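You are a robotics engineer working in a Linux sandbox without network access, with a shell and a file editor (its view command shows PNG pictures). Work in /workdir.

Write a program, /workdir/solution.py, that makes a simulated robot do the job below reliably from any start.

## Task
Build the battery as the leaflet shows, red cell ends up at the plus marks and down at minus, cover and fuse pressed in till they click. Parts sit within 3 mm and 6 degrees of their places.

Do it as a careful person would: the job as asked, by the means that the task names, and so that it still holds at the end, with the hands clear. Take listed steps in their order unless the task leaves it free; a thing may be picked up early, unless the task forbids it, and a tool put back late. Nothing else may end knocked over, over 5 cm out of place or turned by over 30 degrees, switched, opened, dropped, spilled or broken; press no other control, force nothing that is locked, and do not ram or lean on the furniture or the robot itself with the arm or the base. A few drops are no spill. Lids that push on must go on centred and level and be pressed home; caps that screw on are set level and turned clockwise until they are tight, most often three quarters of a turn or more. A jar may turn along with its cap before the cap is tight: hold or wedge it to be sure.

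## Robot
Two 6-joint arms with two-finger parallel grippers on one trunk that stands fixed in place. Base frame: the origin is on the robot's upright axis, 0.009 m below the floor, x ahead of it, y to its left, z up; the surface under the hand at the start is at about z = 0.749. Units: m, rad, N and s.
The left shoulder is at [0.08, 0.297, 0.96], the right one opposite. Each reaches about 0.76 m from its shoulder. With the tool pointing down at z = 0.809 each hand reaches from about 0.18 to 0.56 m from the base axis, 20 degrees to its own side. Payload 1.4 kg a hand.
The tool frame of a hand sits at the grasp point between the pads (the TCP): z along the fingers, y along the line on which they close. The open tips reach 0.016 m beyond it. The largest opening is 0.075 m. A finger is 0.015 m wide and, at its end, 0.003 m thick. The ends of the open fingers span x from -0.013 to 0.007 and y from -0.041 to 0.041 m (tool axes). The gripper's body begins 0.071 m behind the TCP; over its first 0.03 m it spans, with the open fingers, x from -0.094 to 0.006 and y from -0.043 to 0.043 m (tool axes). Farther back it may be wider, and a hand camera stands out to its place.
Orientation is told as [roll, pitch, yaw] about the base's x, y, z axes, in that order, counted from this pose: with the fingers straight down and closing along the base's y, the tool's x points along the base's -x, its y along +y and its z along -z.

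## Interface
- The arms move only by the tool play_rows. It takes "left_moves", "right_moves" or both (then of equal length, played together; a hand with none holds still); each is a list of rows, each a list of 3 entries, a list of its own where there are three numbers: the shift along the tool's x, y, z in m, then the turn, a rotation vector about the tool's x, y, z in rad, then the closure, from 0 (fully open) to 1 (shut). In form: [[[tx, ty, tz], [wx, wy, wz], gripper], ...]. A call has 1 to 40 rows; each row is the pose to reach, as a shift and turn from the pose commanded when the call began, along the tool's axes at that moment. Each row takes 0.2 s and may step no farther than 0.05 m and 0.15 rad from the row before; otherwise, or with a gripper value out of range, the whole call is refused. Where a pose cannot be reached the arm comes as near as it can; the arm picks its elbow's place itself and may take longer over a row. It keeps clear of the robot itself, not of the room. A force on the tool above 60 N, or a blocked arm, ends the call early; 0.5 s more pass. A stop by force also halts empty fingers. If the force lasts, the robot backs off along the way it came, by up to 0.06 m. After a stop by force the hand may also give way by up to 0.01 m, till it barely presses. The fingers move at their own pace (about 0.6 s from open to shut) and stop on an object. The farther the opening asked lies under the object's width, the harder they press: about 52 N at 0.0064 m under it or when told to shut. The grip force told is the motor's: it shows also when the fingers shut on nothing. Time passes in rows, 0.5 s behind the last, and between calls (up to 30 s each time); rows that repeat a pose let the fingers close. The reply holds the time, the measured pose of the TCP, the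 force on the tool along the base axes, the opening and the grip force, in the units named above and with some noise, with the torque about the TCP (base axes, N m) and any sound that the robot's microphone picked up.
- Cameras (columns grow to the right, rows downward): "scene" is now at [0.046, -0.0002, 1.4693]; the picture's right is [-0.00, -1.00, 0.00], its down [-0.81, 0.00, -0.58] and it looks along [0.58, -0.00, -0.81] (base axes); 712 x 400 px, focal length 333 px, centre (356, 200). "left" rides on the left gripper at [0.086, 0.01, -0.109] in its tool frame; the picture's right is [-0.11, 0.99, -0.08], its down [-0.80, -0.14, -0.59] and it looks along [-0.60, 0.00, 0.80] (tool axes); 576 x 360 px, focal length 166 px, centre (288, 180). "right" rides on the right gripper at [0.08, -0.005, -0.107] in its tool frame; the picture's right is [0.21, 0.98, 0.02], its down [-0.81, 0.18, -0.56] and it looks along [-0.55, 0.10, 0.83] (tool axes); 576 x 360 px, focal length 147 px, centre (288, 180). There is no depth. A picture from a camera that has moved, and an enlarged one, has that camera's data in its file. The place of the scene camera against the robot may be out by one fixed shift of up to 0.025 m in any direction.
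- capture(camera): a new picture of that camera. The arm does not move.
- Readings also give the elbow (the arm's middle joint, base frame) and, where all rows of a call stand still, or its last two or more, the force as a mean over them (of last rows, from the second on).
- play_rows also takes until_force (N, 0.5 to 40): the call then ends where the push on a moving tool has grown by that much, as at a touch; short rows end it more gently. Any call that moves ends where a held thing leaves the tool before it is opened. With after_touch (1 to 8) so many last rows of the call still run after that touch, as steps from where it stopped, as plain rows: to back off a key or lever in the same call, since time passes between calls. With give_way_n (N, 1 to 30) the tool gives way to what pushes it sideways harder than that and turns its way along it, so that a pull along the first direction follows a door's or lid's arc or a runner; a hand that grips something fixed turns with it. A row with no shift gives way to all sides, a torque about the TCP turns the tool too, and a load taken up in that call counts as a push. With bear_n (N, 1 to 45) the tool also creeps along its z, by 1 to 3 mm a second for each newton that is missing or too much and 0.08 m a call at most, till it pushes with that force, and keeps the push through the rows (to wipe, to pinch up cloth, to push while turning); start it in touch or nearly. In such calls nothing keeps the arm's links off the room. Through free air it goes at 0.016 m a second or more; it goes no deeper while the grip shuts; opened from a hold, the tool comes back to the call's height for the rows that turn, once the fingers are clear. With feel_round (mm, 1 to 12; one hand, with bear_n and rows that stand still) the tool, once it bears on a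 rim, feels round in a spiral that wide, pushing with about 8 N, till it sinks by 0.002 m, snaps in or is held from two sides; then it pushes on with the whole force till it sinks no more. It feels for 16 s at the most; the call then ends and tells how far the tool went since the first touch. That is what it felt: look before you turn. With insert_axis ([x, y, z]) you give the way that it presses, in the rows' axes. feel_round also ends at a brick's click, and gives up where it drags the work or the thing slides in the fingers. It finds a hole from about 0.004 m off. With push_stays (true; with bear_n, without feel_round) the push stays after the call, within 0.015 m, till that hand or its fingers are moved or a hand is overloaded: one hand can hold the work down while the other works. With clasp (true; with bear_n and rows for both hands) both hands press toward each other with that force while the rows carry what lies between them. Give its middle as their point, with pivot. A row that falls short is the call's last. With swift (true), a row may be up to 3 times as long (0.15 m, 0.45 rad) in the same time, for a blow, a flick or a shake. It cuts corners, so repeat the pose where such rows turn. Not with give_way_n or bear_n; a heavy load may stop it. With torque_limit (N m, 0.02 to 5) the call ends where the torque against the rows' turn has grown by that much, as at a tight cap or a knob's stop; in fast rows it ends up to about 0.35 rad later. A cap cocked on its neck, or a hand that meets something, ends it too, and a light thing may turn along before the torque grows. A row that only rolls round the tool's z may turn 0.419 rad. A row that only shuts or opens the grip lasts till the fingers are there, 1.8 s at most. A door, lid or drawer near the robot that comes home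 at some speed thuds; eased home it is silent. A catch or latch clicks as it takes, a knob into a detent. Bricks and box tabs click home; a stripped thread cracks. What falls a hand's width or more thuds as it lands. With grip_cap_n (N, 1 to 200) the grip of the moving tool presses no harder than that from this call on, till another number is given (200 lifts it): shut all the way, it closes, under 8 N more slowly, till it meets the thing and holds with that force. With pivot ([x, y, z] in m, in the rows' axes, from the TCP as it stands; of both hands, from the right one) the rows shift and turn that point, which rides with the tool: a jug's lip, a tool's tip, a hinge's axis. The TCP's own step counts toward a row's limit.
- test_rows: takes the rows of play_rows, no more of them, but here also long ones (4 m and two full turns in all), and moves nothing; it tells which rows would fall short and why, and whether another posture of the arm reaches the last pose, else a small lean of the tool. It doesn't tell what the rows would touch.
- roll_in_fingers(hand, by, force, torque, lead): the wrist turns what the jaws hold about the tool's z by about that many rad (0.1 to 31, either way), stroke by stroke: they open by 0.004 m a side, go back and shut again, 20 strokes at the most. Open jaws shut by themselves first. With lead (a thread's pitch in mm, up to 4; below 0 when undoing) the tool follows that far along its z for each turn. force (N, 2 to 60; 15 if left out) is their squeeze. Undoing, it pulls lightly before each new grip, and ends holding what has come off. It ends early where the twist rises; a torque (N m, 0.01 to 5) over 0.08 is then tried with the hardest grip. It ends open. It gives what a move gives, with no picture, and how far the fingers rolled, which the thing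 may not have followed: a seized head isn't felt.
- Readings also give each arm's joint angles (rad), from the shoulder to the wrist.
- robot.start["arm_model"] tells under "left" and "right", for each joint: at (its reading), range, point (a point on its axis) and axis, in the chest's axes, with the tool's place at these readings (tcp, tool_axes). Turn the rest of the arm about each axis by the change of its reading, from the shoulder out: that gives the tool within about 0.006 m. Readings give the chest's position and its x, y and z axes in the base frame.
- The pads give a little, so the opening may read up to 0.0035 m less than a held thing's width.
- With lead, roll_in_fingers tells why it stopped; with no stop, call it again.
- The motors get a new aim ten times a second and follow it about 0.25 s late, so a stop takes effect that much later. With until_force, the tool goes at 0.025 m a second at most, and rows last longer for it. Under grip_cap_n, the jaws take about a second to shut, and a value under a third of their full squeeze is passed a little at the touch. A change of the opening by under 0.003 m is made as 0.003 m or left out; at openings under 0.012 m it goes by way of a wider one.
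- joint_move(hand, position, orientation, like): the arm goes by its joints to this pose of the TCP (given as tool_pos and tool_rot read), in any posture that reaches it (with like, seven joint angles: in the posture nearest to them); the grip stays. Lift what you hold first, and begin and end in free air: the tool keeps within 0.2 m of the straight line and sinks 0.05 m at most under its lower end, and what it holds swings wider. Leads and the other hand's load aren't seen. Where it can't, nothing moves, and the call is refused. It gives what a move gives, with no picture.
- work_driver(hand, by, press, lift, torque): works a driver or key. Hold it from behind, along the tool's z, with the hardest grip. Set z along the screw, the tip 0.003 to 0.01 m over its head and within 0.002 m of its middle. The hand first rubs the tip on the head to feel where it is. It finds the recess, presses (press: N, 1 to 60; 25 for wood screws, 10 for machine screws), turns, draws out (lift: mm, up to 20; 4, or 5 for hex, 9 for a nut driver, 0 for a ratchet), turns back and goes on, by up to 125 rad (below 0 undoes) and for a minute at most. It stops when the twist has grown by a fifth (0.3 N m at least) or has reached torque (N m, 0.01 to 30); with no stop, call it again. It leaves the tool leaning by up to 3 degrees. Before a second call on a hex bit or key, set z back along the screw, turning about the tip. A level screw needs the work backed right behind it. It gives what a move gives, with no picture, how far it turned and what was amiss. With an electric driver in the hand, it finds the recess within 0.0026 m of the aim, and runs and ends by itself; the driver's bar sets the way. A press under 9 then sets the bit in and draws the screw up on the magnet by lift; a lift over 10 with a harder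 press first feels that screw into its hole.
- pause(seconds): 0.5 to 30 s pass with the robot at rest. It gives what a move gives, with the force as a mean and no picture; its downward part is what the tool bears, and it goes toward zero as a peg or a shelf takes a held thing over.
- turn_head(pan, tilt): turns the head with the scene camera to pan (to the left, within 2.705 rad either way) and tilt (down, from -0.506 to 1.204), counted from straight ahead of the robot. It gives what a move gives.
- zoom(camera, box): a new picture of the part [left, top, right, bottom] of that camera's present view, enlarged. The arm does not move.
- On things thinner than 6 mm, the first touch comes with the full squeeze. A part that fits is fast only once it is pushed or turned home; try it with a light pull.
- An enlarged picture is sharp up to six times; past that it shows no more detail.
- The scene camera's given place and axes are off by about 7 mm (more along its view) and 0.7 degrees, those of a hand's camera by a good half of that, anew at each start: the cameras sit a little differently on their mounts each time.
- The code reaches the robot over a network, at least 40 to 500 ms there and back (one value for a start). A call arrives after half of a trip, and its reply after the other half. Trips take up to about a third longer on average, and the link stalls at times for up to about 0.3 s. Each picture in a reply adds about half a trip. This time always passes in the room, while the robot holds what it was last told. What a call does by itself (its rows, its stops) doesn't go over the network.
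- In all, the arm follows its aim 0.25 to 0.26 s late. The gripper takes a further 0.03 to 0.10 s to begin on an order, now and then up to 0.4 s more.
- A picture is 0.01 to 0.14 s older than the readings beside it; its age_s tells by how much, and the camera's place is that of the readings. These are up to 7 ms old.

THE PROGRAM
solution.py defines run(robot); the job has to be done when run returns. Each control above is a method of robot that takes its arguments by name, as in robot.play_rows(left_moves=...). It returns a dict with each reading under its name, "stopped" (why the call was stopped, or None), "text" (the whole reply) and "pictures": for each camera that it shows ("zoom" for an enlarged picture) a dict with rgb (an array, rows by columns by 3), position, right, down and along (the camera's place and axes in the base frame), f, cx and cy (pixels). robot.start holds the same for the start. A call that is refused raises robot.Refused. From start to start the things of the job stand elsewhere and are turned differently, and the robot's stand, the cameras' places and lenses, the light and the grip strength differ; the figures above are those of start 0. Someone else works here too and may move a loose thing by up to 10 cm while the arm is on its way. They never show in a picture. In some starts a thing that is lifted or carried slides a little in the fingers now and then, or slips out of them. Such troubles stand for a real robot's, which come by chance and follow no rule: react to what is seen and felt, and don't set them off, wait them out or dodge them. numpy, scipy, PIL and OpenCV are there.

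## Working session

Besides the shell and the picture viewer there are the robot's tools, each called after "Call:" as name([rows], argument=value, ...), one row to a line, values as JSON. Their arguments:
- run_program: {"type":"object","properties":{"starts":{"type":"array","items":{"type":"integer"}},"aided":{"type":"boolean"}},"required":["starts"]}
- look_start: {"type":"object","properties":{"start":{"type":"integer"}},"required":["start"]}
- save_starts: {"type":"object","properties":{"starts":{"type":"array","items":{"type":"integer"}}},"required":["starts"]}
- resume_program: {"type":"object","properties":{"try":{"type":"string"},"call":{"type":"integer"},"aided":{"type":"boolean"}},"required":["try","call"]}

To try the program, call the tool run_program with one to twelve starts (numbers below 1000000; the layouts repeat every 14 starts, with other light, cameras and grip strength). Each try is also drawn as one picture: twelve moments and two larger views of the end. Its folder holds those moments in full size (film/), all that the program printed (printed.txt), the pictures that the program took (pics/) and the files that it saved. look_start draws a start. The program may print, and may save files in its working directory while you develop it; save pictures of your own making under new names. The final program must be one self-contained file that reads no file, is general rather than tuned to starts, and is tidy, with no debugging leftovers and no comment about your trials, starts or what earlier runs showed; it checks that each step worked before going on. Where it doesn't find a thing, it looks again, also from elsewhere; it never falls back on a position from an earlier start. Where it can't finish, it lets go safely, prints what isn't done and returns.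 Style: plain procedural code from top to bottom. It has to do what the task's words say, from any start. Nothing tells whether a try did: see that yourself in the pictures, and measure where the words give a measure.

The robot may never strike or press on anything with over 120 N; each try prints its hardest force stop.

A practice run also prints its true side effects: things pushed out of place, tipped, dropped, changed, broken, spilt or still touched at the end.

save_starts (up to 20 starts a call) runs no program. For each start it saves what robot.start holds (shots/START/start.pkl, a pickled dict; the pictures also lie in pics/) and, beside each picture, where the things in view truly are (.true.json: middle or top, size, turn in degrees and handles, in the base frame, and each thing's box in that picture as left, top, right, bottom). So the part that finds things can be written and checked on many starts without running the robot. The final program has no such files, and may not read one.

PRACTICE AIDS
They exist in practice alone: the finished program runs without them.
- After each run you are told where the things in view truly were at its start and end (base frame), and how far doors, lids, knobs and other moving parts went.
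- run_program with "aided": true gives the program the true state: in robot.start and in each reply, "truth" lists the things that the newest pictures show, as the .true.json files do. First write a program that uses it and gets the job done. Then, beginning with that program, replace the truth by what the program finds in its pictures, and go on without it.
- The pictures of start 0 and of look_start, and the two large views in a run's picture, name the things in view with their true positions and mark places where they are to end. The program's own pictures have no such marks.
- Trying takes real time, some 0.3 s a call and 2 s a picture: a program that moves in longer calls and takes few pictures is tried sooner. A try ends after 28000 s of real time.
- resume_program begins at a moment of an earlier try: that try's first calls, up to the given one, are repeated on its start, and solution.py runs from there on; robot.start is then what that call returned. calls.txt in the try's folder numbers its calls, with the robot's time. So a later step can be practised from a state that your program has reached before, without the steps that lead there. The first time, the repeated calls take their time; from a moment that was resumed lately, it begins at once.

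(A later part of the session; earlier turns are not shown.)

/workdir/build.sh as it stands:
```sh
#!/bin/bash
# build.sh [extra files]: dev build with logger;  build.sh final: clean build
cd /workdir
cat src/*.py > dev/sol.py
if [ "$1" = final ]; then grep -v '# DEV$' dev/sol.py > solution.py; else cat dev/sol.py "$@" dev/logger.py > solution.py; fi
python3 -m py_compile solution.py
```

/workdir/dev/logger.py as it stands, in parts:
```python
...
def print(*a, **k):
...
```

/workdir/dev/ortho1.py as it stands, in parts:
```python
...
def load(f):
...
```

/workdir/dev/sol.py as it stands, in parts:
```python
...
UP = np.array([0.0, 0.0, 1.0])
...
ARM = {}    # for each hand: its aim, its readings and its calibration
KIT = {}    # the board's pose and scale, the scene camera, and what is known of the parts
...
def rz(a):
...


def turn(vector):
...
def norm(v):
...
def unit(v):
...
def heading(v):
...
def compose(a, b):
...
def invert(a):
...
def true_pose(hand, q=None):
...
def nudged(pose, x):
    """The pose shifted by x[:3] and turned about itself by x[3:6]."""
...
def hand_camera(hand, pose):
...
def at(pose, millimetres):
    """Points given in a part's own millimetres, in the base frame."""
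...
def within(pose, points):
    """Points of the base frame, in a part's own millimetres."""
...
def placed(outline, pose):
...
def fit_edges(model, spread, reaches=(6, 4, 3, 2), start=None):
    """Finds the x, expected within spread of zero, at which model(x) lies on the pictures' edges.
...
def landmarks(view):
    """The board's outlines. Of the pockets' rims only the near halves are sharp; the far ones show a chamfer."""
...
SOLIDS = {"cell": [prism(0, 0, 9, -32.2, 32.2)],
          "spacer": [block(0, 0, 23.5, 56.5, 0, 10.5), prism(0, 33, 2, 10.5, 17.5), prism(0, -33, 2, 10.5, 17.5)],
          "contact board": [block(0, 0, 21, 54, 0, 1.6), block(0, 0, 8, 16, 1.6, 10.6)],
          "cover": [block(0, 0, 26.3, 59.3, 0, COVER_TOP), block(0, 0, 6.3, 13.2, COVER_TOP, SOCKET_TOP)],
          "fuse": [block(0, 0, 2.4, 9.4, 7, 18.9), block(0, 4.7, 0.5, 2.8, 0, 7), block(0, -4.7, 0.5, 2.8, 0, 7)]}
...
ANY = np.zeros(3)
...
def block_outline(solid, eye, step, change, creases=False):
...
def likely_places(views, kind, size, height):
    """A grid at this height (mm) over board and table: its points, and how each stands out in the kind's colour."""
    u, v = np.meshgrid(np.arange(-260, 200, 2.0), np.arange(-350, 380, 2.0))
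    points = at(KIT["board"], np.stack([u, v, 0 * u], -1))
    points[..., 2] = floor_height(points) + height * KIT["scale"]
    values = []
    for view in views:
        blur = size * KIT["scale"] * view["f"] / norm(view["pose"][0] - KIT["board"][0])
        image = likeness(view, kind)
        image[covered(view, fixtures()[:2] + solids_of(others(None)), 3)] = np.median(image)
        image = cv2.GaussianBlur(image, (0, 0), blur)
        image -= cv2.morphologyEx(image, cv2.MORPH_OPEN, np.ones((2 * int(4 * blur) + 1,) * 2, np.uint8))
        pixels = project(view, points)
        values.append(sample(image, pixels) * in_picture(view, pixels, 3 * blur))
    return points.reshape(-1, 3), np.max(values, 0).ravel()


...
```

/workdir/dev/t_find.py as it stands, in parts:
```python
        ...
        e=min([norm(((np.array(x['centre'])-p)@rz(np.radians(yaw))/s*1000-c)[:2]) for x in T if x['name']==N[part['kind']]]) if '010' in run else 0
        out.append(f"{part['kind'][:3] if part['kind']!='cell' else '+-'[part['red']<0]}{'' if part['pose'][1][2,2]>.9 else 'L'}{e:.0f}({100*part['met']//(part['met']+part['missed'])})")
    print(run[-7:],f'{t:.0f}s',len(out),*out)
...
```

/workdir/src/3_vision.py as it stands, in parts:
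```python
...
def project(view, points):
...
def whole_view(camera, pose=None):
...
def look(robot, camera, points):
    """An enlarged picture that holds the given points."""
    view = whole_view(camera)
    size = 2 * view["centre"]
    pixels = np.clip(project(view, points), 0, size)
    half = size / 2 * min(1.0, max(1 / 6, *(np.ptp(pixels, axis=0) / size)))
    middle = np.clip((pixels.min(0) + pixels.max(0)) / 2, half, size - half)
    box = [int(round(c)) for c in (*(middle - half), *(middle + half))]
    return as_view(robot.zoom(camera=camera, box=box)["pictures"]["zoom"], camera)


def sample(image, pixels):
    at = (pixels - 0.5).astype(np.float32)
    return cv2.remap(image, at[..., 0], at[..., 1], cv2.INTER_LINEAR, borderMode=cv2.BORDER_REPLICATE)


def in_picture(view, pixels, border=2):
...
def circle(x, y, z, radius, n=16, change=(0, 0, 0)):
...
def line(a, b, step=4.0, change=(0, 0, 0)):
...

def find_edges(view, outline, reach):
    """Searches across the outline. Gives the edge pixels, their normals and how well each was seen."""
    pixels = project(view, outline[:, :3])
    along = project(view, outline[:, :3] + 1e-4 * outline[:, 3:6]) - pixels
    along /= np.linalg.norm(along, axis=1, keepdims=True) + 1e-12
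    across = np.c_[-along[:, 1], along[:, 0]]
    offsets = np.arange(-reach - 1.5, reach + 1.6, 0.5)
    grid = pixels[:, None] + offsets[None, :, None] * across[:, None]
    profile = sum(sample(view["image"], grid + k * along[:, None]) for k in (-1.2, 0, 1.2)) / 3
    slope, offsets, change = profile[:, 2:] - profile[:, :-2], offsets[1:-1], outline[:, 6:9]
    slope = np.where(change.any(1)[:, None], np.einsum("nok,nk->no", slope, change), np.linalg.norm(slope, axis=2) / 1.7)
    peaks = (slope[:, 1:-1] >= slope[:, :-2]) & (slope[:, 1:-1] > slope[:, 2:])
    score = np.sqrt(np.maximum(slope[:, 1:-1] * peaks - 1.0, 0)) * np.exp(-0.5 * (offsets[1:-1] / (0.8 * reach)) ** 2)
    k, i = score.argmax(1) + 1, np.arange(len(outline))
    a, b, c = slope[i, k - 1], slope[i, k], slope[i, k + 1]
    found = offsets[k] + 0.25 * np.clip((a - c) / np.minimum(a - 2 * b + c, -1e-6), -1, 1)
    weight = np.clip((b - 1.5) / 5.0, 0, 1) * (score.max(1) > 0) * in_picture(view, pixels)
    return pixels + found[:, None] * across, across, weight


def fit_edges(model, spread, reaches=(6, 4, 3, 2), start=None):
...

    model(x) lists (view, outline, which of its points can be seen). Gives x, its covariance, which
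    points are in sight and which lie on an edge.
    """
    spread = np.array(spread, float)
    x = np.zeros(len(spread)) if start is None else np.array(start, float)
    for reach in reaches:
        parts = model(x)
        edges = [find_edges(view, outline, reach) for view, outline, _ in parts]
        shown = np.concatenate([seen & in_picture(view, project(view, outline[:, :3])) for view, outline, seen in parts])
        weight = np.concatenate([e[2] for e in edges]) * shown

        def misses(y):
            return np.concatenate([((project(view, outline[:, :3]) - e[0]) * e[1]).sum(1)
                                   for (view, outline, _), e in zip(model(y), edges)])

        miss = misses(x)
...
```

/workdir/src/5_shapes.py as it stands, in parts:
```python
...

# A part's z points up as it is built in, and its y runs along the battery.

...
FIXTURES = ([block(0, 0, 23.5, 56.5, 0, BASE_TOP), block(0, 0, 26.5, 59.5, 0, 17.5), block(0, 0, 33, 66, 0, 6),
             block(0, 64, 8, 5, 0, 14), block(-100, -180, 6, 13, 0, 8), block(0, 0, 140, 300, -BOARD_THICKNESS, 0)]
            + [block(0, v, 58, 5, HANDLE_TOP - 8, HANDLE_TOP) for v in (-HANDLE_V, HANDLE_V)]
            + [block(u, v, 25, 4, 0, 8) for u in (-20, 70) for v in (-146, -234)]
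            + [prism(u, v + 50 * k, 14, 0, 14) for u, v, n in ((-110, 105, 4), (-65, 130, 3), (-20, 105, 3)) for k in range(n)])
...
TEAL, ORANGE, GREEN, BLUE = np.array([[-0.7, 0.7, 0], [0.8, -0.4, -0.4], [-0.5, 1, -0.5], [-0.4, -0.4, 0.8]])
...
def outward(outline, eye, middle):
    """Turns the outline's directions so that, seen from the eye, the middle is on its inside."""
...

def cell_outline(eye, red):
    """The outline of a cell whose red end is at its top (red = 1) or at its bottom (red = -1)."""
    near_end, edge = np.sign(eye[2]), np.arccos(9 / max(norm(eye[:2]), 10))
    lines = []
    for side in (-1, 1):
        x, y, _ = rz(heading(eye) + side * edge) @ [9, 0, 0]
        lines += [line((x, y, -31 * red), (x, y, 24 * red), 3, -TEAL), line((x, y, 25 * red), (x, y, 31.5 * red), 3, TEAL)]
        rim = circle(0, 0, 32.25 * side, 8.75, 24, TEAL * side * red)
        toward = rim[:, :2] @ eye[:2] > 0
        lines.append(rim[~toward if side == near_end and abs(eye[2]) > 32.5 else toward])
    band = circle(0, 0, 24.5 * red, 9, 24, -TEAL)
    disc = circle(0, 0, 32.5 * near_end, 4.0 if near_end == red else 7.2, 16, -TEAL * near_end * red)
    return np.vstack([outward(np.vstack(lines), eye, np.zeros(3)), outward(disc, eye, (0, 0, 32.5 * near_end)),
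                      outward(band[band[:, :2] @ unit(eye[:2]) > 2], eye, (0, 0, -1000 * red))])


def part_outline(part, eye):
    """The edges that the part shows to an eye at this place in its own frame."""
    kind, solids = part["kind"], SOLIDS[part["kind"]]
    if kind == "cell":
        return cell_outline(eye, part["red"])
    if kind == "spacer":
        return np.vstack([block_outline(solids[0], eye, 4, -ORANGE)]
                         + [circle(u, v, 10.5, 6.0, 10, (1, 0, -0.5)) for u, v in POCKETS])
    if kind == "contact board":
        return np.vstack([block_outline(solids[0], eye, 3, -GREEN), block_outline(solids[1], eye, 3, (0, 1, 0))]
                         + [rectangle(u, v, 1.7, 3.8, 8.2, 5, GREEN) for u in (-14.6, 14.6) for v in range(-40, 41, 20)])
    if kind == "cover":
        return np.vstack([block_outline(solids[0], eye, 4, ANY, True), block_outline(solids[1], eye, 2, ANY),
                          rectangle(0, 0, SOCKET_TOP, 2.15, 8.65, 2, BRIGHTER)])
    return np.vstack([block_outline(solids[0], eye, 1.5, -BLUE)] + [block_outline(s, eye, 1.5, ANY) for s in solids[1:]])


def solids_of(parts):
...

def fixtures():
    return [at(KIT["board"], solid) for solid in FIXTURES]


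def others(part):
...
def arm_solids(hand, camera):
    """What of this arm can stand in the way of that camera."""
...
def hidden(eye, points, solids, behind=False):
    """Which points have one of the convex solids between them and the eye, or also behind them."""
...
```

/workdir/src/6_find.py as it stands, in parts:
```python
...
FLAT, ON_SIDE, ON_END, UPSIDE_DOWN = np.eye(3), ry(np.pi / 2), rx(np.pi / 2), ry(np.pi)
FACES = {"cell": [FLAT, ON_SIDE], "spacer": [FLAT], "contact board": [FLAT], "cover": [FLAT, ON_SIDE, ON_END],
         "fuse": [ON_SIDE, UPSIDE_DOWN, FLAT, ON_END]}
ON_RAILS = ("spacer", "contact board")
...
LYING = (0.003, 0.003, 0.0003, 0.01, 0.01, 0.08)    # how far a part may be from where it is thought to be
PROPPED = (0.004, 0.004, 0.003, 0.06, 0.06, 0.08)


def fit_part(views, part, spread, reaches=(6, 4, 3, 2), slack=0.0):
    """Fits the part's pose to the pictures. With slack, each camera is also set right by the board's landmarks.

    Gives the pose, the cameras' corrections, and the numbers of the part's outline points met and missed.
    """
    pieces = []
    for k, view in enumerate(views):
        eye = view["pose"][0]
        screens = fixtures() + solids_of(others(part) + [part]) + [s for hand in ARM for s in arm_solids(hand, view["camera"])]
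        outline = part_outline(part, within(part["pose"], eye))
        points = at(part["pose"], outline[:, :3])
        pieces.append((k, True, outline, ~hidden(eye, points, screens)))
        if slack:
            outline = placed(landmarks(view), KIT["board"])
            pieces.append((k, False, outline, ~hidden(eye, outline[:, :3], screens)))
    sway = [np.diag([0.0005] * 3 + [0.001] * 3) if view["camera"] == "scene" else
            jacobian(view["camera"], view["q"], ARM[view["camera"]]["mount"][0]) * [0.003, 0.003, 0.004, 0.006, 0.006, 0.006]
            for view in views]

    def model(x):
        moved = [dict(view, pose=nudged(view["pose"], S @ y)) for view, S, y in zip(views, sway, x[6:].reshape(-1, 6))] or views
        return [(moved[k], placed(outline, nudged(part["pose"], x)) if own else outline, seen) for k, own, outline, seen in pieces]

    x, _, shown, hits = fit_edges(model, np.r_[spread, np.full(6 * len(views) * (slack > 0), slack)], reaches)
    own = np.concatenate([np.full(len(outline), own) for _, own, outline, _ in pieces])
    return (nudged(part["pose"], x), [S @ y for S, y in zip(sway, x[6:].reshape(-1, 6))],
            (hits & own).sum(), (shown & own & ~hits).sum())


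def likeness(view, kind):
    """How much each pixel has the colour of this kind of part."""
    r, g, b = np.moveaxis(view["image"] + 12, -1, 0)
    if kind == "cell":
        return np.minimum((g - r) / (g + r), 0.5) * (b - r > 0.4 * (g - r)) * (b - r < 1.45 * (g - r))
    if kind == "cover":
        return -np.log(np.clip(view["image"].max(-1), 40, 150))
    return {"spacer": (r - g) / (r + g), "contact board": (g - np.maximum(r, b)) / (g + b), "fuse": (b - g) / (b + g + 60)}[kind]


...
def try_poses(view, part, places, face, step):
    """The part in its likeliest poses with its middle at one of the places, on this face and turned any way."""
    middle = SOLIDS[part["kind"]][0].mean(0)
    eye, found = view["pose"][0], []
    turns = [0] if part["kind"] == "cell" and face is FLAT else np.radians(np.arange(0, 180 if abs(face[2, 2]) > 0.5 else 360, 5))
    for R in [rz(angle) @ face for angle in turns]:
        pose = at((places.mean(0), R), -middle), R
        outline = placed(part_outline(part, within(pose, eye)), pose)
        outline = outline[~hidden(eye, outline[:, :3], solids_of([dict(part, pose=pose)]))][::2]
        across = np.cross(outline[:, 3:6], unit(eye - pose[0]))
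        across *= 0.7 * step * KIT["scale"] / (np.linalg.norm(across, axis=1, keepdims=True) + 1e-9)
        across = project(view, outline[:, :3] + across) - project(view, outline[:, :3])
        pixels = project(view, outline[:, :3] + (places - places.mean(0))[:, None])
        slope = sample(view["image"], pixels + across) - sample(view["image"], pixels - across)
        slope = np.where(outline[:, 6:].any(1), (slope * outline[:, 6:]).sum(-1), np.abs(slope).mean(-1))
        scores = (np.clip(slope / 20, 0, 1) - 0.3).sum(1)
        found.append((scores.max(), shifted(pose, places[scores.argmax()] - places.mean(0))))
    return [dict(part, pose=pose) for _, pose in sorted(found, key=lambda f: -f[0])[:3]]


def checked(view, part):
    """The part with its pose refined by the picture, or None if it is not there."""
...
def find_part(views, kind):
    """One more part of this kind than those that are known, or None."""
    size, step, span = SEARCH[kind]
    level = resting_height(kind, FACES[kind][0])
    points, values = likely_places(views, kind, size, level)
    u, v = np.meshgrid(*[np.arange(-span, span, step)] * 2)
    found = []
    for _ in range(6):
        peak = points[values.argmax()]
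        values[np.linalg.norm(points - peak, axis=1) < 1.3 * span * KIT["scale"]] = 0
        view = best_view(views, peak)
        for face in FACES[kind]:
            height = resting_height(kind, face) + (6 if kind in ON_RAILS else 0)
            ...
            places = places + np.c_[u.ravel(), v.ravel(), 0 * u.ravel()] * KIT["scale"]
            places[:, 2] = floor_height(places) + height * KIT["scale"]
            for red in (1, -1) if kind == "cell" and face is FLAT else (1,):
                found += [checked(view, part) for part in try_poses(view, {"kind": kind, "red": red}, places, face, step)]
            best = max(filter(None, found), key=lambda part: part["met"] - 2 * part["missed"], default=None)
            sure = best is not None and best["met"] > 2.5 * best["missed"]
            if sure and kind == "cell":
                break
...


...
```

View /workdir/a.png

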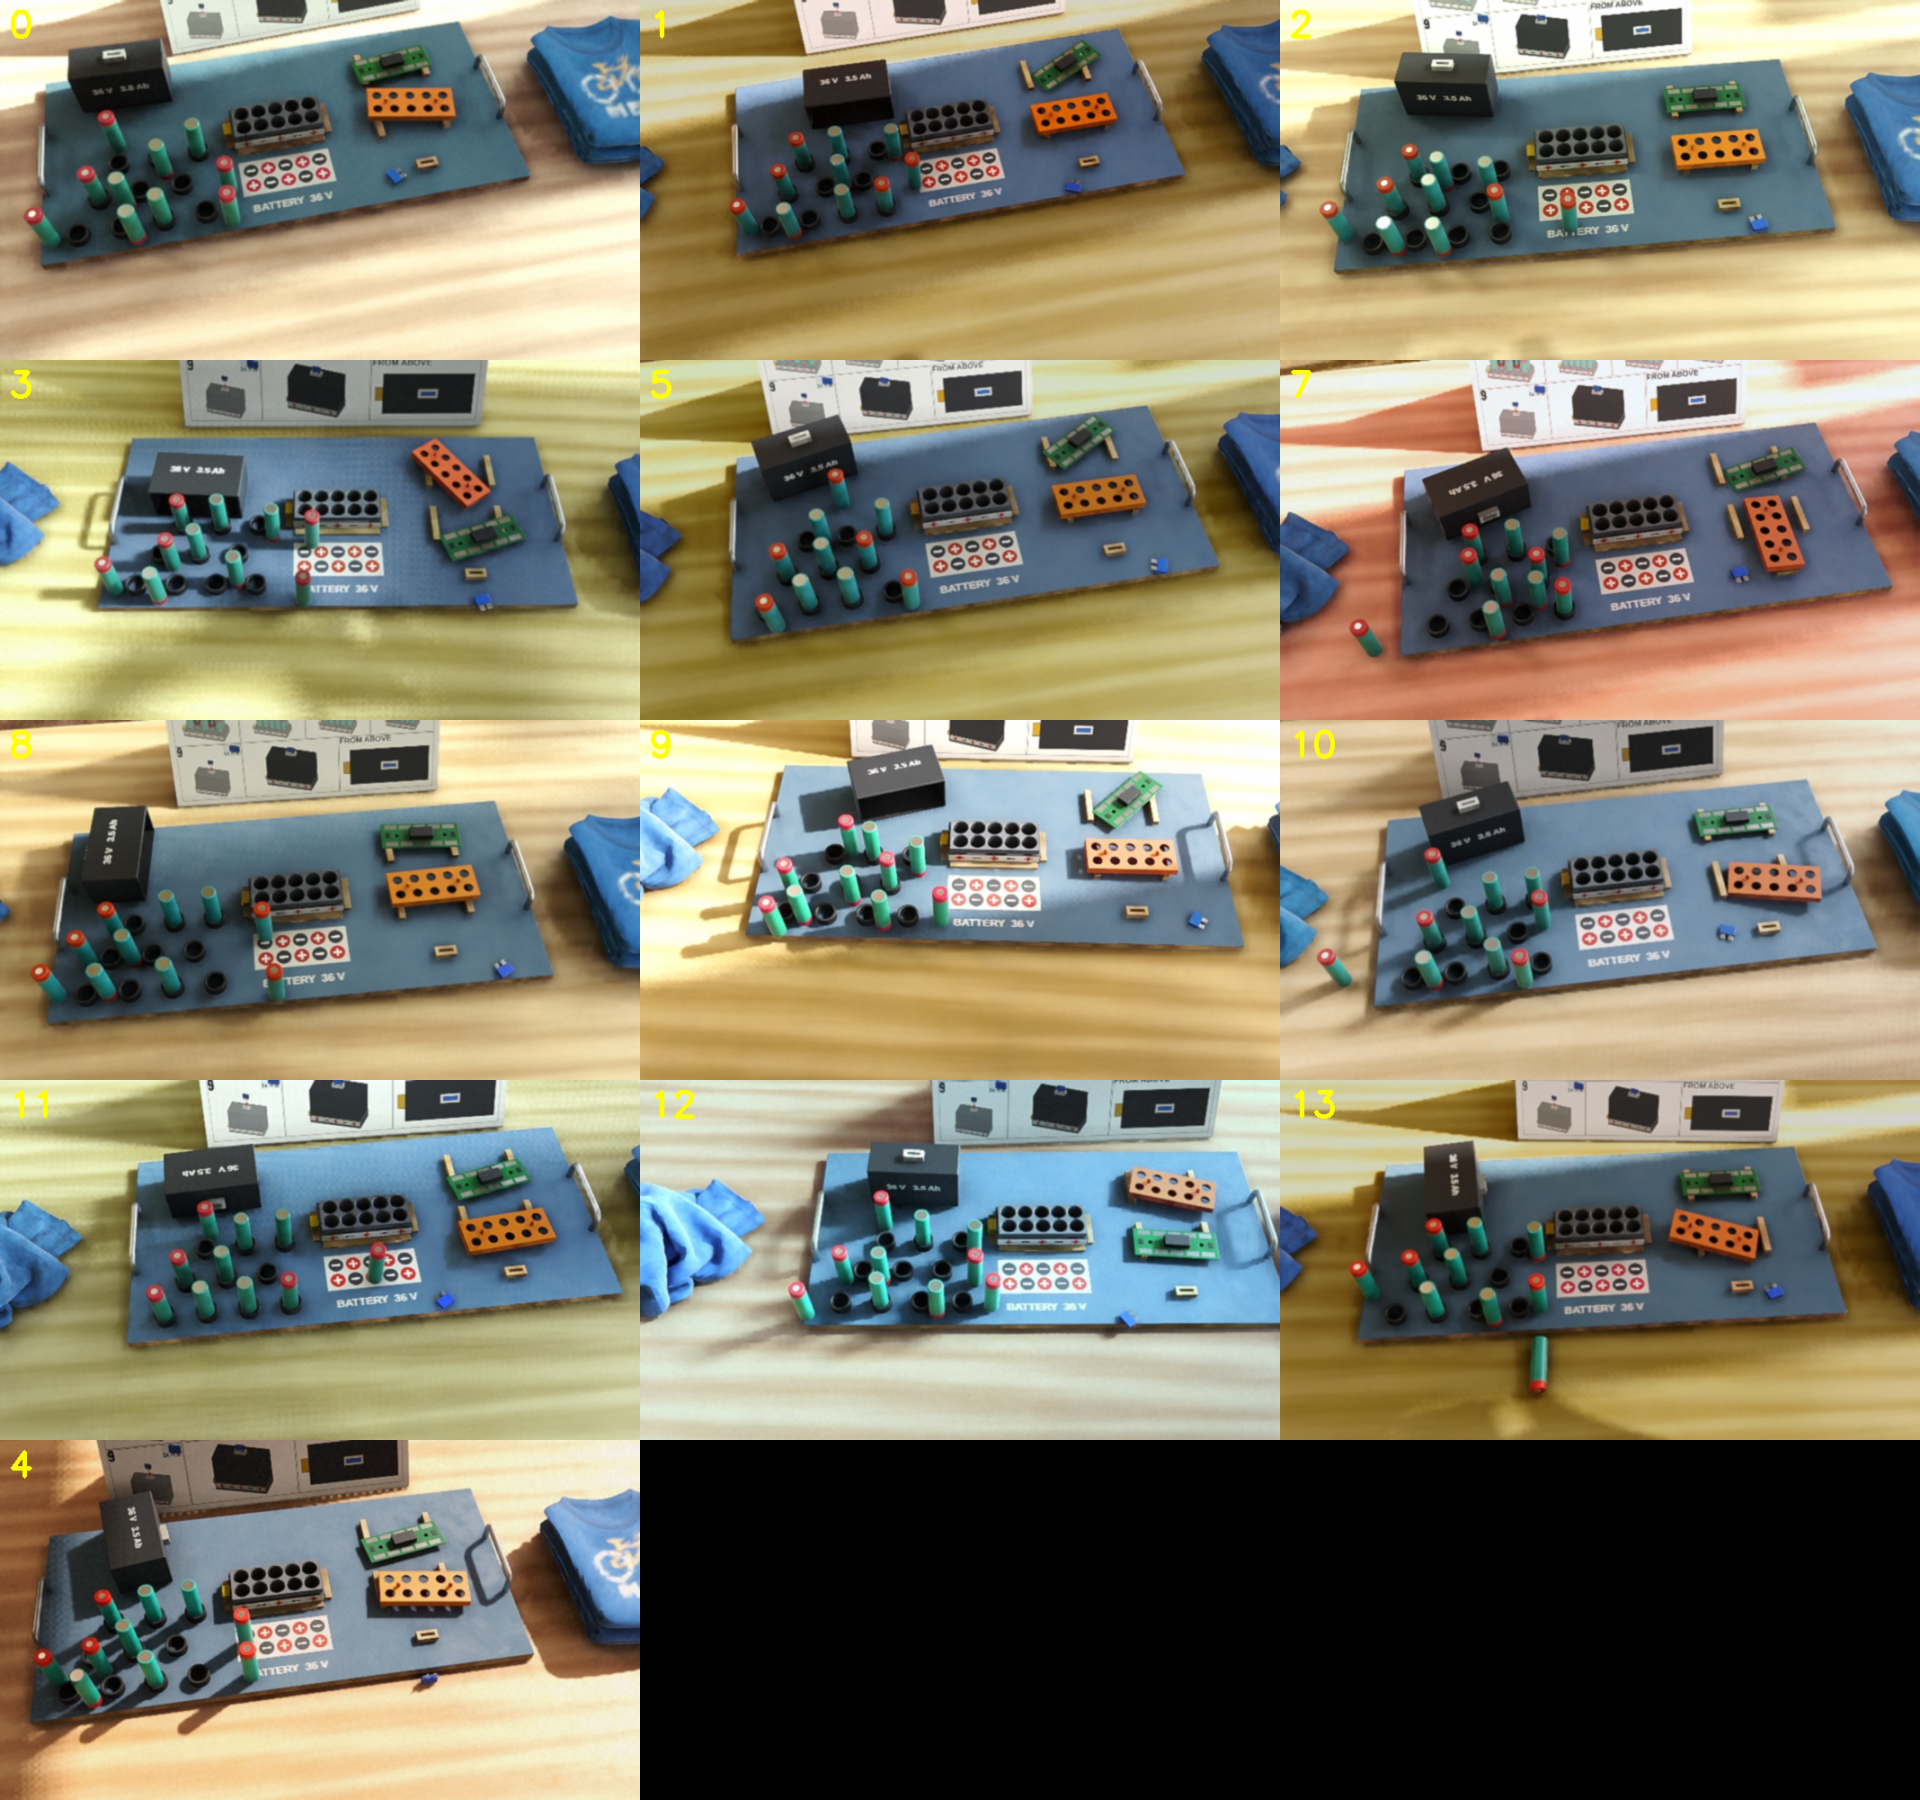

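```bash
cd /workdir && python3 - <<'E'
import re
s=open('src/3_vision.py').read()
s=s.replace('''def sample(image, pixels):''','''def look_at(robot, camera, point, detail=2.2):
    """A picture around the point, with about so many pixels to the millimetre."""
    view = whole_view(camera)
    span = view["pose"][1][:, :2] @ view["centre"] / (1000 * detail)
    return look(robot, camera, [point - span, point + span])


def sample(image, pixels):''')
s=s.replace('''def find_edges(view, outline, reach):
    """Searches across the outline. Gives the edge pixels, their normals and how well each was seen."""
    pixels = project(view, outline[:, :3])
    along = project(view, outline[:, :3] + 1e-4 * outline[:, 3:6]) - pixels
    along /= np.linalg.norm(along, axis=1, keepdims=True) + 1e-12
    across = np.c_[-along[:, 1], along[:, 0]]
''','''def traced(view, outline):
    """The outline in the picture: its pixels, and the directions along it and outward across it."""
    pixels = project(view, outline[:, :3])
    along = project(view, outline[:, :3] + 1e-4 * outline[:, 3:6]) - pixels
    along /= np.linalg.norm(along, axis=1, keepdims=True) + 1e-12
    return pixels, along, np.c_[-along[:, 1], along[:, 0]]


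def contrast(view, outline, pixels, across):
    """How plainly, from 0 to 1, the outline's edges show at these pixels."""
    slope = sample(view["image"], pixels + across) - sample(view["image"], pixels - across)
    return np.clip(np.where(outline[:, 6:].any(1), (slope * outline[:, 6:]).sum(-1), np.abs(slope).mean(-1)) / 20, 0, 1)


def best_shift(view, outline, reach):
    """The shift in the picture, within reach, that lays the whole outline best on edges."""
    if len(outline) < 12:
        return np.zeros(2)
    pixels, _, across = traced(view, outline)
    shifts = np.array(list(itertools.product(np.linspace(-reach, reach, 19), repeat=2)))
    scores = contrast(view, outline, pixels + shifts[:, None], 1.5 * across).sum(1)
    return shifts[np.argmax((scores + 3) * (1 - 0.15 * (shifts ** 2).sum(1) / reach ** 2))]


def find_edges(view, outline, seen, reach):
    """Searches across the outline. Gives the edge pixels, their normals and how well each was seen."""
    pixels, along, across = traced(view, outline)
    if reach > 8:
        pixels, reach = pixels + best_shift(view, outline[seen & in_picture(view, pixels)], reach), 5
''')
s=s.replace("edges = [find_edges(view, outline, reach) for view, outline, _ in parts]","edges = [find_edges(*part, reach) for part in parts]")
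s=s.replace('''    pixels = np.clip(project(view, points), 0, size)
    half = size / 2 * min(1.0, max(1 / 6, *(np.ptp(pixels, axis=0) / size)))''','''    pixels = project(view, points)
    half = size / 2 * min(1.0, max(1 / 6, *(np.ptp(pixels, axis=0) / size)))''')
open('src/3_vision.py','w').write(s)

s=open('src/5_shapes.py').read()
a=s.index('def cell_outline');b=s.index('def part_outline')
s=s[:a]+'''def cell_outline(eye):
    near_end, edge = np.sign(eye[2]), np.arccos(9 / max(norm(eye[:2]), 10))
    lines = []
    for side in (-1, 1):
        x, y, _ = rz(heading(eye) + side * edge) @ [9, 0, 0]
        lines += [line((x, y, -31), (x, y, 24), 3, -TEAL), line((x, y, 25), (x, y, 31.5), 3, TEAL)]
        rim = circle(0, 0, 32.25 * side, 8.75, 24, TEAL * side)
        toward = rim[:, :2] @ eye[:2] > 0
        lines.append(rim[~toward if side == near_end and abs(eye[2]) > 32.5 else toward])
    band = circle(0, 0, 24.5, 9, 24, -TEAL)
    disc = circle(0, 0, 32.5 * near_end, 4.0 if near_end > 0 else 7.2, 16, -TEAL * near_end)
    return np.vstack([outward(np.vstack(lines), eye, np.zeros(3)), outward(disc, eye, (0, 0, 32.5 * near_end)),
                      outward(band[band[:, :2] @ unit(eye[:2]) > 2], eye, (0, 0, -1000))])


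'''+s[b:]
s=s.replace('cell_outline(eye, part["red"])','cell_outline(eye)')
s=s.replace("# A part's z points up as it is built in, and its y runs along the battery.","# A part's y runs along the battery and its z points up as it is built in; a cell's z points to its red end.")
open('src/5_shapes.py','w').write(s)
E
cat dev/t_geo3.py; cat dev/survey3.py; python3 - <<'E'
import json,glob
d=json.load(open(glob.glob('/workdir/shots/0/pics/*scene.true.json')[0]))
T=d if isinstance(d,list) else d.get('things',d)
for t in T:
    if 'cell' not in t['name'] or 'spacer' in t['name']: print(t)
E
```

```text
from replay import *
ims=[]
N={'cell spacer':'spacer','contact board':'contact board','battery cover':'cover','blade fuse':'fuse'}
for s in (9,10):
    V,A,K,T=pickle.load(open(f'runs/011_start{s}/views.pkl','rb'));KIT.update(K);ARM.update(A)
    K0=pickle.load(open('dev/scenes.pkl','rb'))[f'runs/010_start{s}'][0]
    P=pickle.load(open(f'runs/010_start{s}/loose.pkl','rb'))
    for p in P:
        r=compose(invert(K0['board']),p['pose']);p['pose']=compose(K['board'],(r[0]*K['scale']/K0['scale'],r[1]))
    KIT.update(loose=P,built=[])
    for k in range(4):
        views=[dict(v,image=v['image'].astype(np.float32)) for _,v in V[4*k:4*k+4]]
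        part=[p for p in P if p['kind']==N[V[4*k][0]]][0]
        for j,v in enumerate(views):
            if v['camera']!='scene': ARM[v['camera']]['q']=v['q']
            pose,_,met,missed=fit_part([v],part,(.004,)*3+(.03,)*3,(20,14,10,7,5,3,2,2))
            print(part['kind'],met,missed,((pose[0]-part['pose'][0])@v['pose'][1]*1000).round(1),end=' | ')
            if (s,k,j) in ((9,0,2),(9,0,3),(10,0,2),(10,0,3),(9,1,0),(10,2,1),(10,3,0),(10,3,1),(10,1,0)):
                m,shown,hits=KIT['last_fit'];o=m[0][1][shown];h=hits[shown]
                if k==1: e=placed(np.vstack([circle(0,y,z,2,8) for y in (33,-33) for z in (10.5,17.5)]),pose);o=np.vstack([o,e]);h=np.r_[h,np.ones(len(e))]
                ims.append(show(dict(v,image=255*(v['image']/255)**.7),o,None,1,h)[:360,-576-(v['camera']=='scene')*60:][:,:576])
        print()
cv2.imwrite('a.png',np.vstack([np.hstack(ims[i:i+3]) for i in (0,3,6)]))

def things(r):
    t=r['truth']
    return t if isinstance(t,list) else t.get('things',sum([v['things'] if isinstance(v,dict) else v for v in t.values()],[]))
def run(robot):
    set_up(robot)
    KIT.update(scale=0.001,f=robot.start['pictures']['scene']['f'])
    for h in SIDE: renew_aim(robot,h)
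    glide(robot,{h:[rest_angles(h)] for h in SIDE})
    robot.turn_head(pan=-0.1,tilt=0.98)
    r=robot.capture(camera='scene');T={t['name']:t for t in things(r)}
    as_view(r['pictures']['scene'],'scene')
    find_board(robot)
    sight_fingers(robot)
    sight_board(robot,LABEL_VIEWS)
    V=[]
    for name,h,r in (('battery cover','left',.05),('cell spacer','right',.045),('contact board','right',.045),('blade fuse','right',.01)):
        c=np.array(T[name]['centre']);b=T['battery base'] if 'battery base' in T else None
        out=unit((c-shoulder(h))*[1,1,0])
        for back,ht,swing,lean,roll in ((0.0,.055,0,.8,0),(0.0,.06,.7,.6,0),(0.0,.06,0,.55,1.3)):
            P=[(c-d*out+(ht+(.05 if h=='left' else 0))*UP,tool_axes(heading(out)-SIDE[h]*swing,lean,roll)) for d in np.arange(back,.4,.01)]
            P=next(p for p in P if reachable(h,p))
            move(robot,h,shifted(true_pose(h),.03*UP),shifted(P,.03*UP),P,speed=.15)
            v=look(robot,h,c+corners([-r,-r,0],[r,r,0]));v['image']=v['image'].astype(np.uint8);V.append((name,v))
        move(robot,h,shifted(true_pose(h),.08*UP));glide(robot,{h:[rest_angles(h)]})
        v=look(robot,'scene',c+corners([-r,-r,0],[r,r,0]));v['image']=v['image'].astype(np.uint8);V.append((name,v))
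    import pickle;KIT.pop('last_fit');pickle.dump((V,ARM,KIT,T),open('views.pkl','wb'))
{'name': 'cell spacer', 'centre': [0.608, -0.187, 0.779], 'size': [0.117, 0.049, 0.018], 'yaw': 86.0, 'tilt': 0, 'foot_top_z': [0.77, 0.788]}
{'name': 'contact board', 'centre': [0.688, -0.174, 0.776], 'size': [0.112, 0.044, 0.011], 'yaw': 103.0, 'tilt': 0, 'foot_top_z': [0.77, 0.781]}
{'name': 'battery cover', 'centre': [0.673, 0.205, 0.802], 'size': [0.124, 0.055, 0.08], 'yaw': 95.0, 'tilt': 0, 'foot_top_z': [0.762, 0.842], 'box': [254, 141, 305, 176]}
{'name': 'blade fuse', 'centre': [0.501, -0.153, 0.764], 'size': [0.02, 0.005, 0.02], 'yaw': -149.0, 'tilt': 90, 'foot_top_z': [0.762, 0.767]}
{'name': 'blue t-shirt', 'centre': [0.507, 0.489, 0.781], 'corners': [[0.425, 0.575, 0.756], [0.401, 0.526, 0.753], [0.571, 0.377, 0.76], [0.611, 0.456, 0.751]], 'top_z': 0.858, 'own_corners': [[0.431, 0.472, 0.751], [0.501, 0.491, 0.751], [0.57, 0.395, 0.75], [0.444, 0.557, 0.75]], 'lies_open': 0.2, 'neck': [0.594, 0.475, 0.754], 'box': [114, 184, 207, 254]}
{'name': 'battery base', 'centre': [0.593, 0.003, 0.775], 'size': [0.134, 0.055, 0.027], 'yaw': -83.0, 'tilt': 0, 'foot_top_z': [0.762, 0.789], 'box': [329, 183, 358, 201]}
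```

```bash
cd /workdir && python3 - <<'E'
s=open('src/6_find.py').read()
a=s.index('def fit_part');b=s.index('def likeness')
s=s[:a]+'''def fit_part(views, part, spread, reaches=(6, 4, 3, 2), slack=0.0, holder=None):
    """Fits the part's pose to the pictures; spread is along the base's axes, or those of the hand that holds it.

    With slack, the board's landmarks also set the cameras right. Gives the pose, the corrections of the arms'
    joints, and the numbers of the part's outline points that were met and missed.
    """
    pieces, around = [], solids_of(others(part) + [part])
    for k, view in enumerate(views):
        eye = view["pose"][0]
        screens = fixtures(raised=1.5) + around + [s for hand in ARM for s in arm_solids(hand, view["camera"])]
        outline = part_outline(part, within(part["pose"], eye))
        pieces.append((k, True, outline, ~hidden(eye, at(part["pose"], outline[:, :3]), screens)))
        if slack:
            outline = placed(landmarks(view), KIT["board"])
            pieces.append((k, False, outline, ~hidden(eye, outline[:, :3], screens)))

    def model(x):
        pose, moved = nudged(part["pose"], x), list(views)
        for k, y in enumerate(x[6:].reshape(-1, 6)):
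            camera = views[k]["camera"]
            if camera == "scene":
                moved[k] = dict(views[k], pose=nudged(views[k]["pose"], y))
                continue
            tool = true_pose(camera, views[k]["q"] + y)
            moved[k] = dict(views[k], pose=hand_camera(camera, tool))
            if camera == holder:
                pose = compose(tool, compose((x[:3], turn(x[3:6])), compose(invert(true_pose(holder)), part["pose"])))
        return [(moved[k], placed(outline, pose) if own else outline, seen) for k, own, outline, seen in pieces]

    sways = [slack * (HEAD_SWAY if view["camera"] == "scene" else JOINT_SWAY) for view in views if slack]
    x, _, shown, hits = fit_edges(model, np.concatenate([spread, *sways]), reaches)
    own = np.concatenate([np.full(len(outline), own) for _, own, outline, _ in pieces])
    pose = compose((x[:3], turn(x[3:6])), compose(invert(true_pose(holder)), part["pose"])) if holder else nudged(part["pose"], x)
    corrections = {view["camera"]: y for view, y in zip(views, x[6:].reshape(-1, 6)) if view["camera"] in ARM}
    return pose, corrections, (hits & own).sum(), (shown & own & ~hits).sum()


'''+s[b:]
s=s.replace('''    """Fits the part's pose to the pictures; spread is along the base's axes, or those of the hand that holds it.
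''','''    """Fits the part's pose to the pictures; pose and spread are in the base frame, or in that of the hand that holds it.
''')
s=s.replace('''PROPPED = (0.004, 0.004, 0.003, 0.06, 0.06, 0.08)
''','''PROPPED = (0.004, 0.004, 0.003, 0.06, 0.06, 0.08)
IN_FINGERS = (0.003, 0.0006, 0.003, 0.015, 0.08, 0.015)
HEAD_SWAY = np.array([0.0005] * 3 + [0.001] * 3)
JOINT_SWAY = np.array([0.003, 0.003, 0.004, 0.006, 0.006, 0.006])
''')
s=s.replace('"cell": [FLAT, ON_SIDE], "spacer": [FLAT], "contact board": [FLAT], "cover": [FLAT, ON_SIDE, ON_END],\n         "fuse"','"cell": [FLAT, UPSIDE_DOWN, ON_SIDE], "spacer": [FLAT], "contact board": [FLAT],\n         "cover": [FLAT, ON_SIDE, ON_END], "fuse"')
s=s.replace('''    turns = [0] if part["kind"] == "cell" and face is FLAT else np.radians(np.arange(0, 180 if abs(face[2, 2]) > 0.5 else 360, 5))
''','''    turns = np.radians(np.arange(0, 360 if abs(face[2, 2]) < 0.5 else 5 if part["kind"] == "cell" else 180, 5))
''')
s=s.replace('''        slope = sample(view["image"], pixels + across) - sample(view["image"], pixels - across)
        slope = np.where(outline[:, 6:].any(1), (slope * outline[:, 6:]).sum(-1), np.abs(slope).mean(-1))
        scores = (np.clip(slope / 20, 0, 1) - 0.3).sum(1)
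''','''        scores = (contrast(view, outline, pixels, across) - 0.3).sum(1)
''')
s=s.replace('''            for red in (1, -1) if kind == "cell" and face is FLAT else (1,):
                found += [checked(view, part) for part in try_poses(view, {"kind": kind, "red": red}, places, face, step)]
''','''            found += [checked(view, part) for part in try_poses(view, {"kind": kind}, places, face, step)]
''')
s=s.replace('''            if sure and kind == "cell":''','''            if sure and kind == "cell" and face is UPSIDE_DOWN:''')
open('src/6_find.py','w').write(s)
s=open('src/5_shapes.py').read()
s=s.replace('''def fixtures():
    return [at(KIT["board"], solid) for solid in FIXTURES]''','''def fixtures(sunk=0.0):
    return [at(KIT["board"], solid - sunk * UP) for solid in FIXTURES]''')
s=s.replace("circle(u, v, 10.5, 6.0, 10","circle(u, v, 10.5, 6.15, 10")
open('src/5_shapes.py','w').write(s)
s=open('src/6_find.py').read()
s=s.replace('fixtures(raised=1.5)','fixtures(sunk=1.5)')
open('src/6_find.py','w').write(s)
E
./build.sh dev/survey3.py
sed -i "s/'+-'\[part\['red'\]<0\]/'+-'[int(part['pose'][1][2,2]<0)]/; s/if part\['pose'\]\[1\]\[2,2\]>.9/if abs(part['pose'][1][2,2])>.9/" dev/t_find.py
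cat > dev/x.py <<'E'
from replay import *
ims=[]
for s in (9,10):
    V,A,K,T=pickle.load(open(f'runs/011_start{s}/views.pkl','rb'))
    for k in (0,1,2,3):
        im=V[k][1]['image'].astype(np.float32)
        ims.append(cv2.resize((255*(im/255)**.55)[:,:,::-1].astype(np.uint8),(576,360)))
cv2.imwrite('a.png',np.vstack([np.hstack([ims[i] for i in r]) for r in ((0,1,3),(4,5,7))]))
E
python3 dev/x.py
```

```text
(no output)
```

View /workdir/a.png

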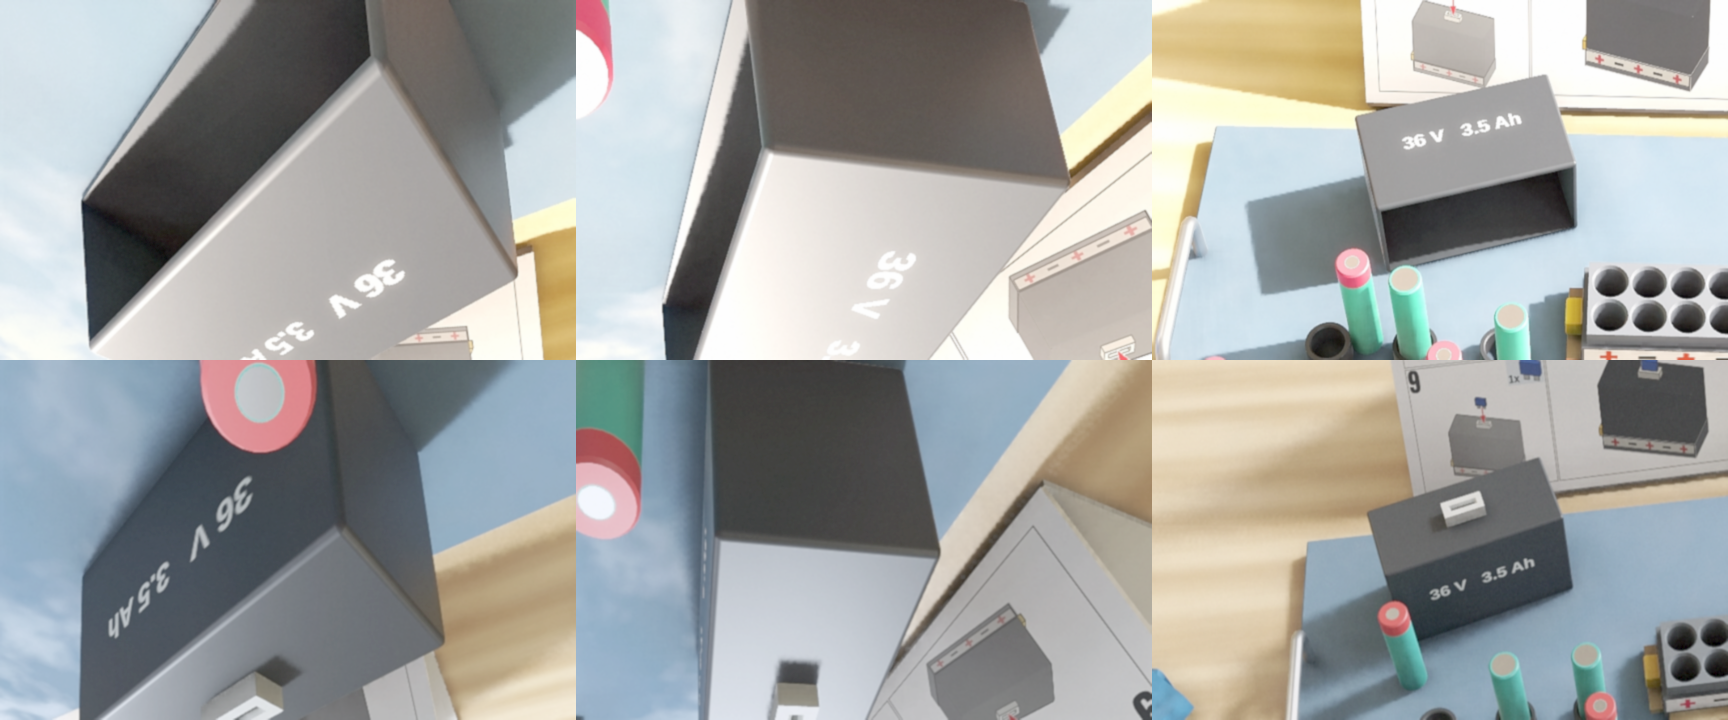

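```bash
cd /workdir && time python3 dev/t_find.py; cat > dev/t_geo4.py <<'E'
from replay import *
S=pickle.load(open('dev/scenes.pkl','rb'))
D0=np.array([26.3,59.3,70,77.5,6.3,13.2])
def fitdims(v,part,reaches,spread):
    eye=within(part['pose'],v['pose'][0])
    o=part_outline(part,eye)
    nb=len(block_outline(SOLIDS['cover'][0],eye,4,ANY,True))
    seen=~hidden(v['pose'][0],at(part['pose'],o[:,:3]),solids_of(KIT['loose']))
    def model(x):
        d=D0+x[6:];p=o.copy()
        p[:nb,:3]*=d[:3]/D0[:3]
        p[nb:,:2]*=d[4:]/D0[4:]
        p[nb:,2]=d[2]+(o[nb:,2]-70)/7.5*(d[3]-d[2])
        return [(v,placed(p,nudged(part['pose'],x)),seen)]
    x,c,shown,hits=fit_edges(model,np.r_[spread,2,.01,3,3,1,1],reaches)
    print((D0+x[6:]).round(1),np.sqrt(np.diag(c))[6:].round(1),hits.sum(),shown.sum())
for s in (9,10):
    V,A,K,T=pickle.load(open(f'runs/011_start{s}/views.pkl','rb'));KIT.update(K);ARM.update(A)
    K0=S[f'runs/010_start{s}'][0]
    P=pickle.load(open(f'runs/010_start{s}/loose.pkl','rb'))
    for p in P:
        r=compose(invert(K0['board']),p['pose']);p['pose']=compose(K['board'],(r[0]*K['scale']/K0['scale'],r[1]))
    KIT.update(loose=P,built=[])
    part=[p for p in P if p['kind']=='cover'][0]
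    for k in (0,3):
        v=dict(V[k][1],image=V[k][1]['image'].astype(np.float32))
        fitdims(v,part,(30,20,10,8,8,6,4,3,2),(.01,)*3+(.05,)*3)
for run,(K,V) in S.items():
    KIT.update(K,loose=pickle.load(open(run+'/loose.pkl','rb')),built=[])
    part=[p for p in KIT['loose'] if p['kind']=='cover'][0];print(run[-2:],end=' ')
    fitdims(V[2],part,(6,4,3,2,2),(.01,)*3+(.02,)*3)
E
python3 dev/t_geo4.py
```

```text
_start0 4s 14 spa0(100) con3(100) -1(82) +1(76) -1(87) +0(95) +1(90) -1(91) -1(91) -1(98) +0(85) +0(92) cov1(90) fusL1(91)
_start1 7s 14 spa1(100) con2(97) +1(91) -2(98) +2(86) -2(94) -1(75) +1(88) +1(90) -2(96) +1(92) -1(100) covL1(83) fusL0(90)
_start2 5s 14 spa1(100) con2(100) -2(88) -1(85) +1(92) -2(95) -3(96) +2(92) +2(92) +1(85) +3(95) -2(95) cov3(85) fusL1(100)
_start3 7s 14 spa1(100) con3(97) -1(96) +1(91) +1(88) -0(81) -0(96) +1(94) -1(95) -0(87) +0(92) -1(95) covL2(73) fusL1(95)
_start5 8s 14 spa1(100) con1(100) +0(94) -0(93) +1(90) -1(75) +1(91) -2(95) -1(87) -1(100) +1(92) +1(91) cov1(89) fusL1(97)
_start7 7s 13 spa2(100) -1(100) -1(95) -2(93) +1(93) -1(94) +1(90) -2(94) +1(89) +2(95) -1(95) covL1(84) fusL1(100)
_start8 6s 14 spa0(100) con2(100) -1(100) -2(100) +2(94) -3(94) +2(91) -2(100) -2(91) +2(77) +1(93) +2(81) covL0(81) fusL1(91)
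_start9 4s 14 spa2(99) con2(98) -3(95) -4(90) -3(94) -2(94) +2(88) +4(85) +3(83) +3(91) -2(98) +2(93) covL1(86) fusL6(92)
start10 6s 14 spa1(100) con2(97) -1(100) +0(94) -1(100) +1(90) +1(93) -1(100) -1(94) +1(94) -2(100) +0(80) cov1(90) fusL1(93)
start11 6s 14 spa1(100) con4(100) -0(91) +1(93) -0(96) -0(100) +1(91) +1(88) -1(100) +0(90) -1(100) +1(94) covL1(93) fusL1(92)
start12 5s 14 spa1(98) con5(99) +1(90) -1(93) -0(84) +1(92) +1(91) -1(91) -1(93) +0(80) +0(91) -0(93) cov2(86) fusL6(79)
start13 15s 13 spa1(100) -1(100) -1(94) +0(91) -1(85) +1(94) -1(88) +1(92) -1(88) +1(91) +L1(96) covL2(66) fusL2(91)
_start4 8s 12 -0(100) -0(100) +0(92) -0(96) +0(93) +0(91) -0(84) -0(96) +0(82) +0(92) covL0(82) fus0(93)
[25.8 59.3 66.9 77.5  6.3 13.2] [0.2 0.  0.7 3.  1.  1. ] 76 116
[25.2 59.3 69.3 77.5  6.3 13.2] [0.6 0.  1.3 3.  1.  1. ] 145 173
[25.6 59.3 69.1 77.5  5.8 13. ] [0.2 0.  0.5 0.5 0.2 0.2] 120 155
[26.  59.3 68.2 77.6  5.8 13.1] [0.4 0.  1.3 1.5 0.3 0.1] 184 198
t0 [25.8 59.3 69.  78.1  5.8 13.4] [0.3 0.  0.9 1.  0.3 0.2] 228 241
t1 [25.1 59.3 69.7 77.5  6.3 13.2] [0.5 0.  1.  3.  1.  1. ] 139 143
t2 [25.5 59.3 69.4 78.2  5.8 13.1] [0.2 0.  0.8 0.9 0.3 0.2] 223 241
t3 [26.9 59.3 67.7 77.5  6.3 13.2] [0.5 0.  0.6 3.  1.  1. ] 152 162
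t5 [26.  59.3 68.7 78.6  5.8 13.3] [0.4 0.  1.2 1.4 0.4 0.2] 204 206
t7 [25.6 59.3 68.5 76.7  6.1 13.3] [0.5 0.  0.8 0.9 0.4 0.4] 214 236
t8 [25.7 59.3 68.7 77.5  6.3 13.2] [0.5 0.  0.5 3.  1.  1. ] 162 174
t9 [25.4 59.3 69.3 77.5  6.3 13.2] [0.5 0.  1.  3.  1.  1. ] 170 173
10 [25.9 59.3 68.8 78.2  5.8 13.2] [0.4 0.  1.2 1.4 0.3 0.2] 197 198
11 [25.9 59.3 68.8 77.3  5.9 13. ] [0.5 0.  0.9 1.1 0.4 0.3] 175 188
12 [27.1 59.3 73.6 81.9  6.2 13.6] [0.4 0.  1.3 1.4 0.3 0.2] 194 236
13 [25.3 59.3 66.8 77.8  6.6 13.4] [0.6 0.  0.6 0.7 0.8 0.8] 155 215
t4 [26.  59.3 69.  77.6  6.2 13. ] [0.6 0.  0.6 0.7 0.8 0.7] 154 213
real	1m29.587s
user	1m26.700s
sys	0m6.915s
```

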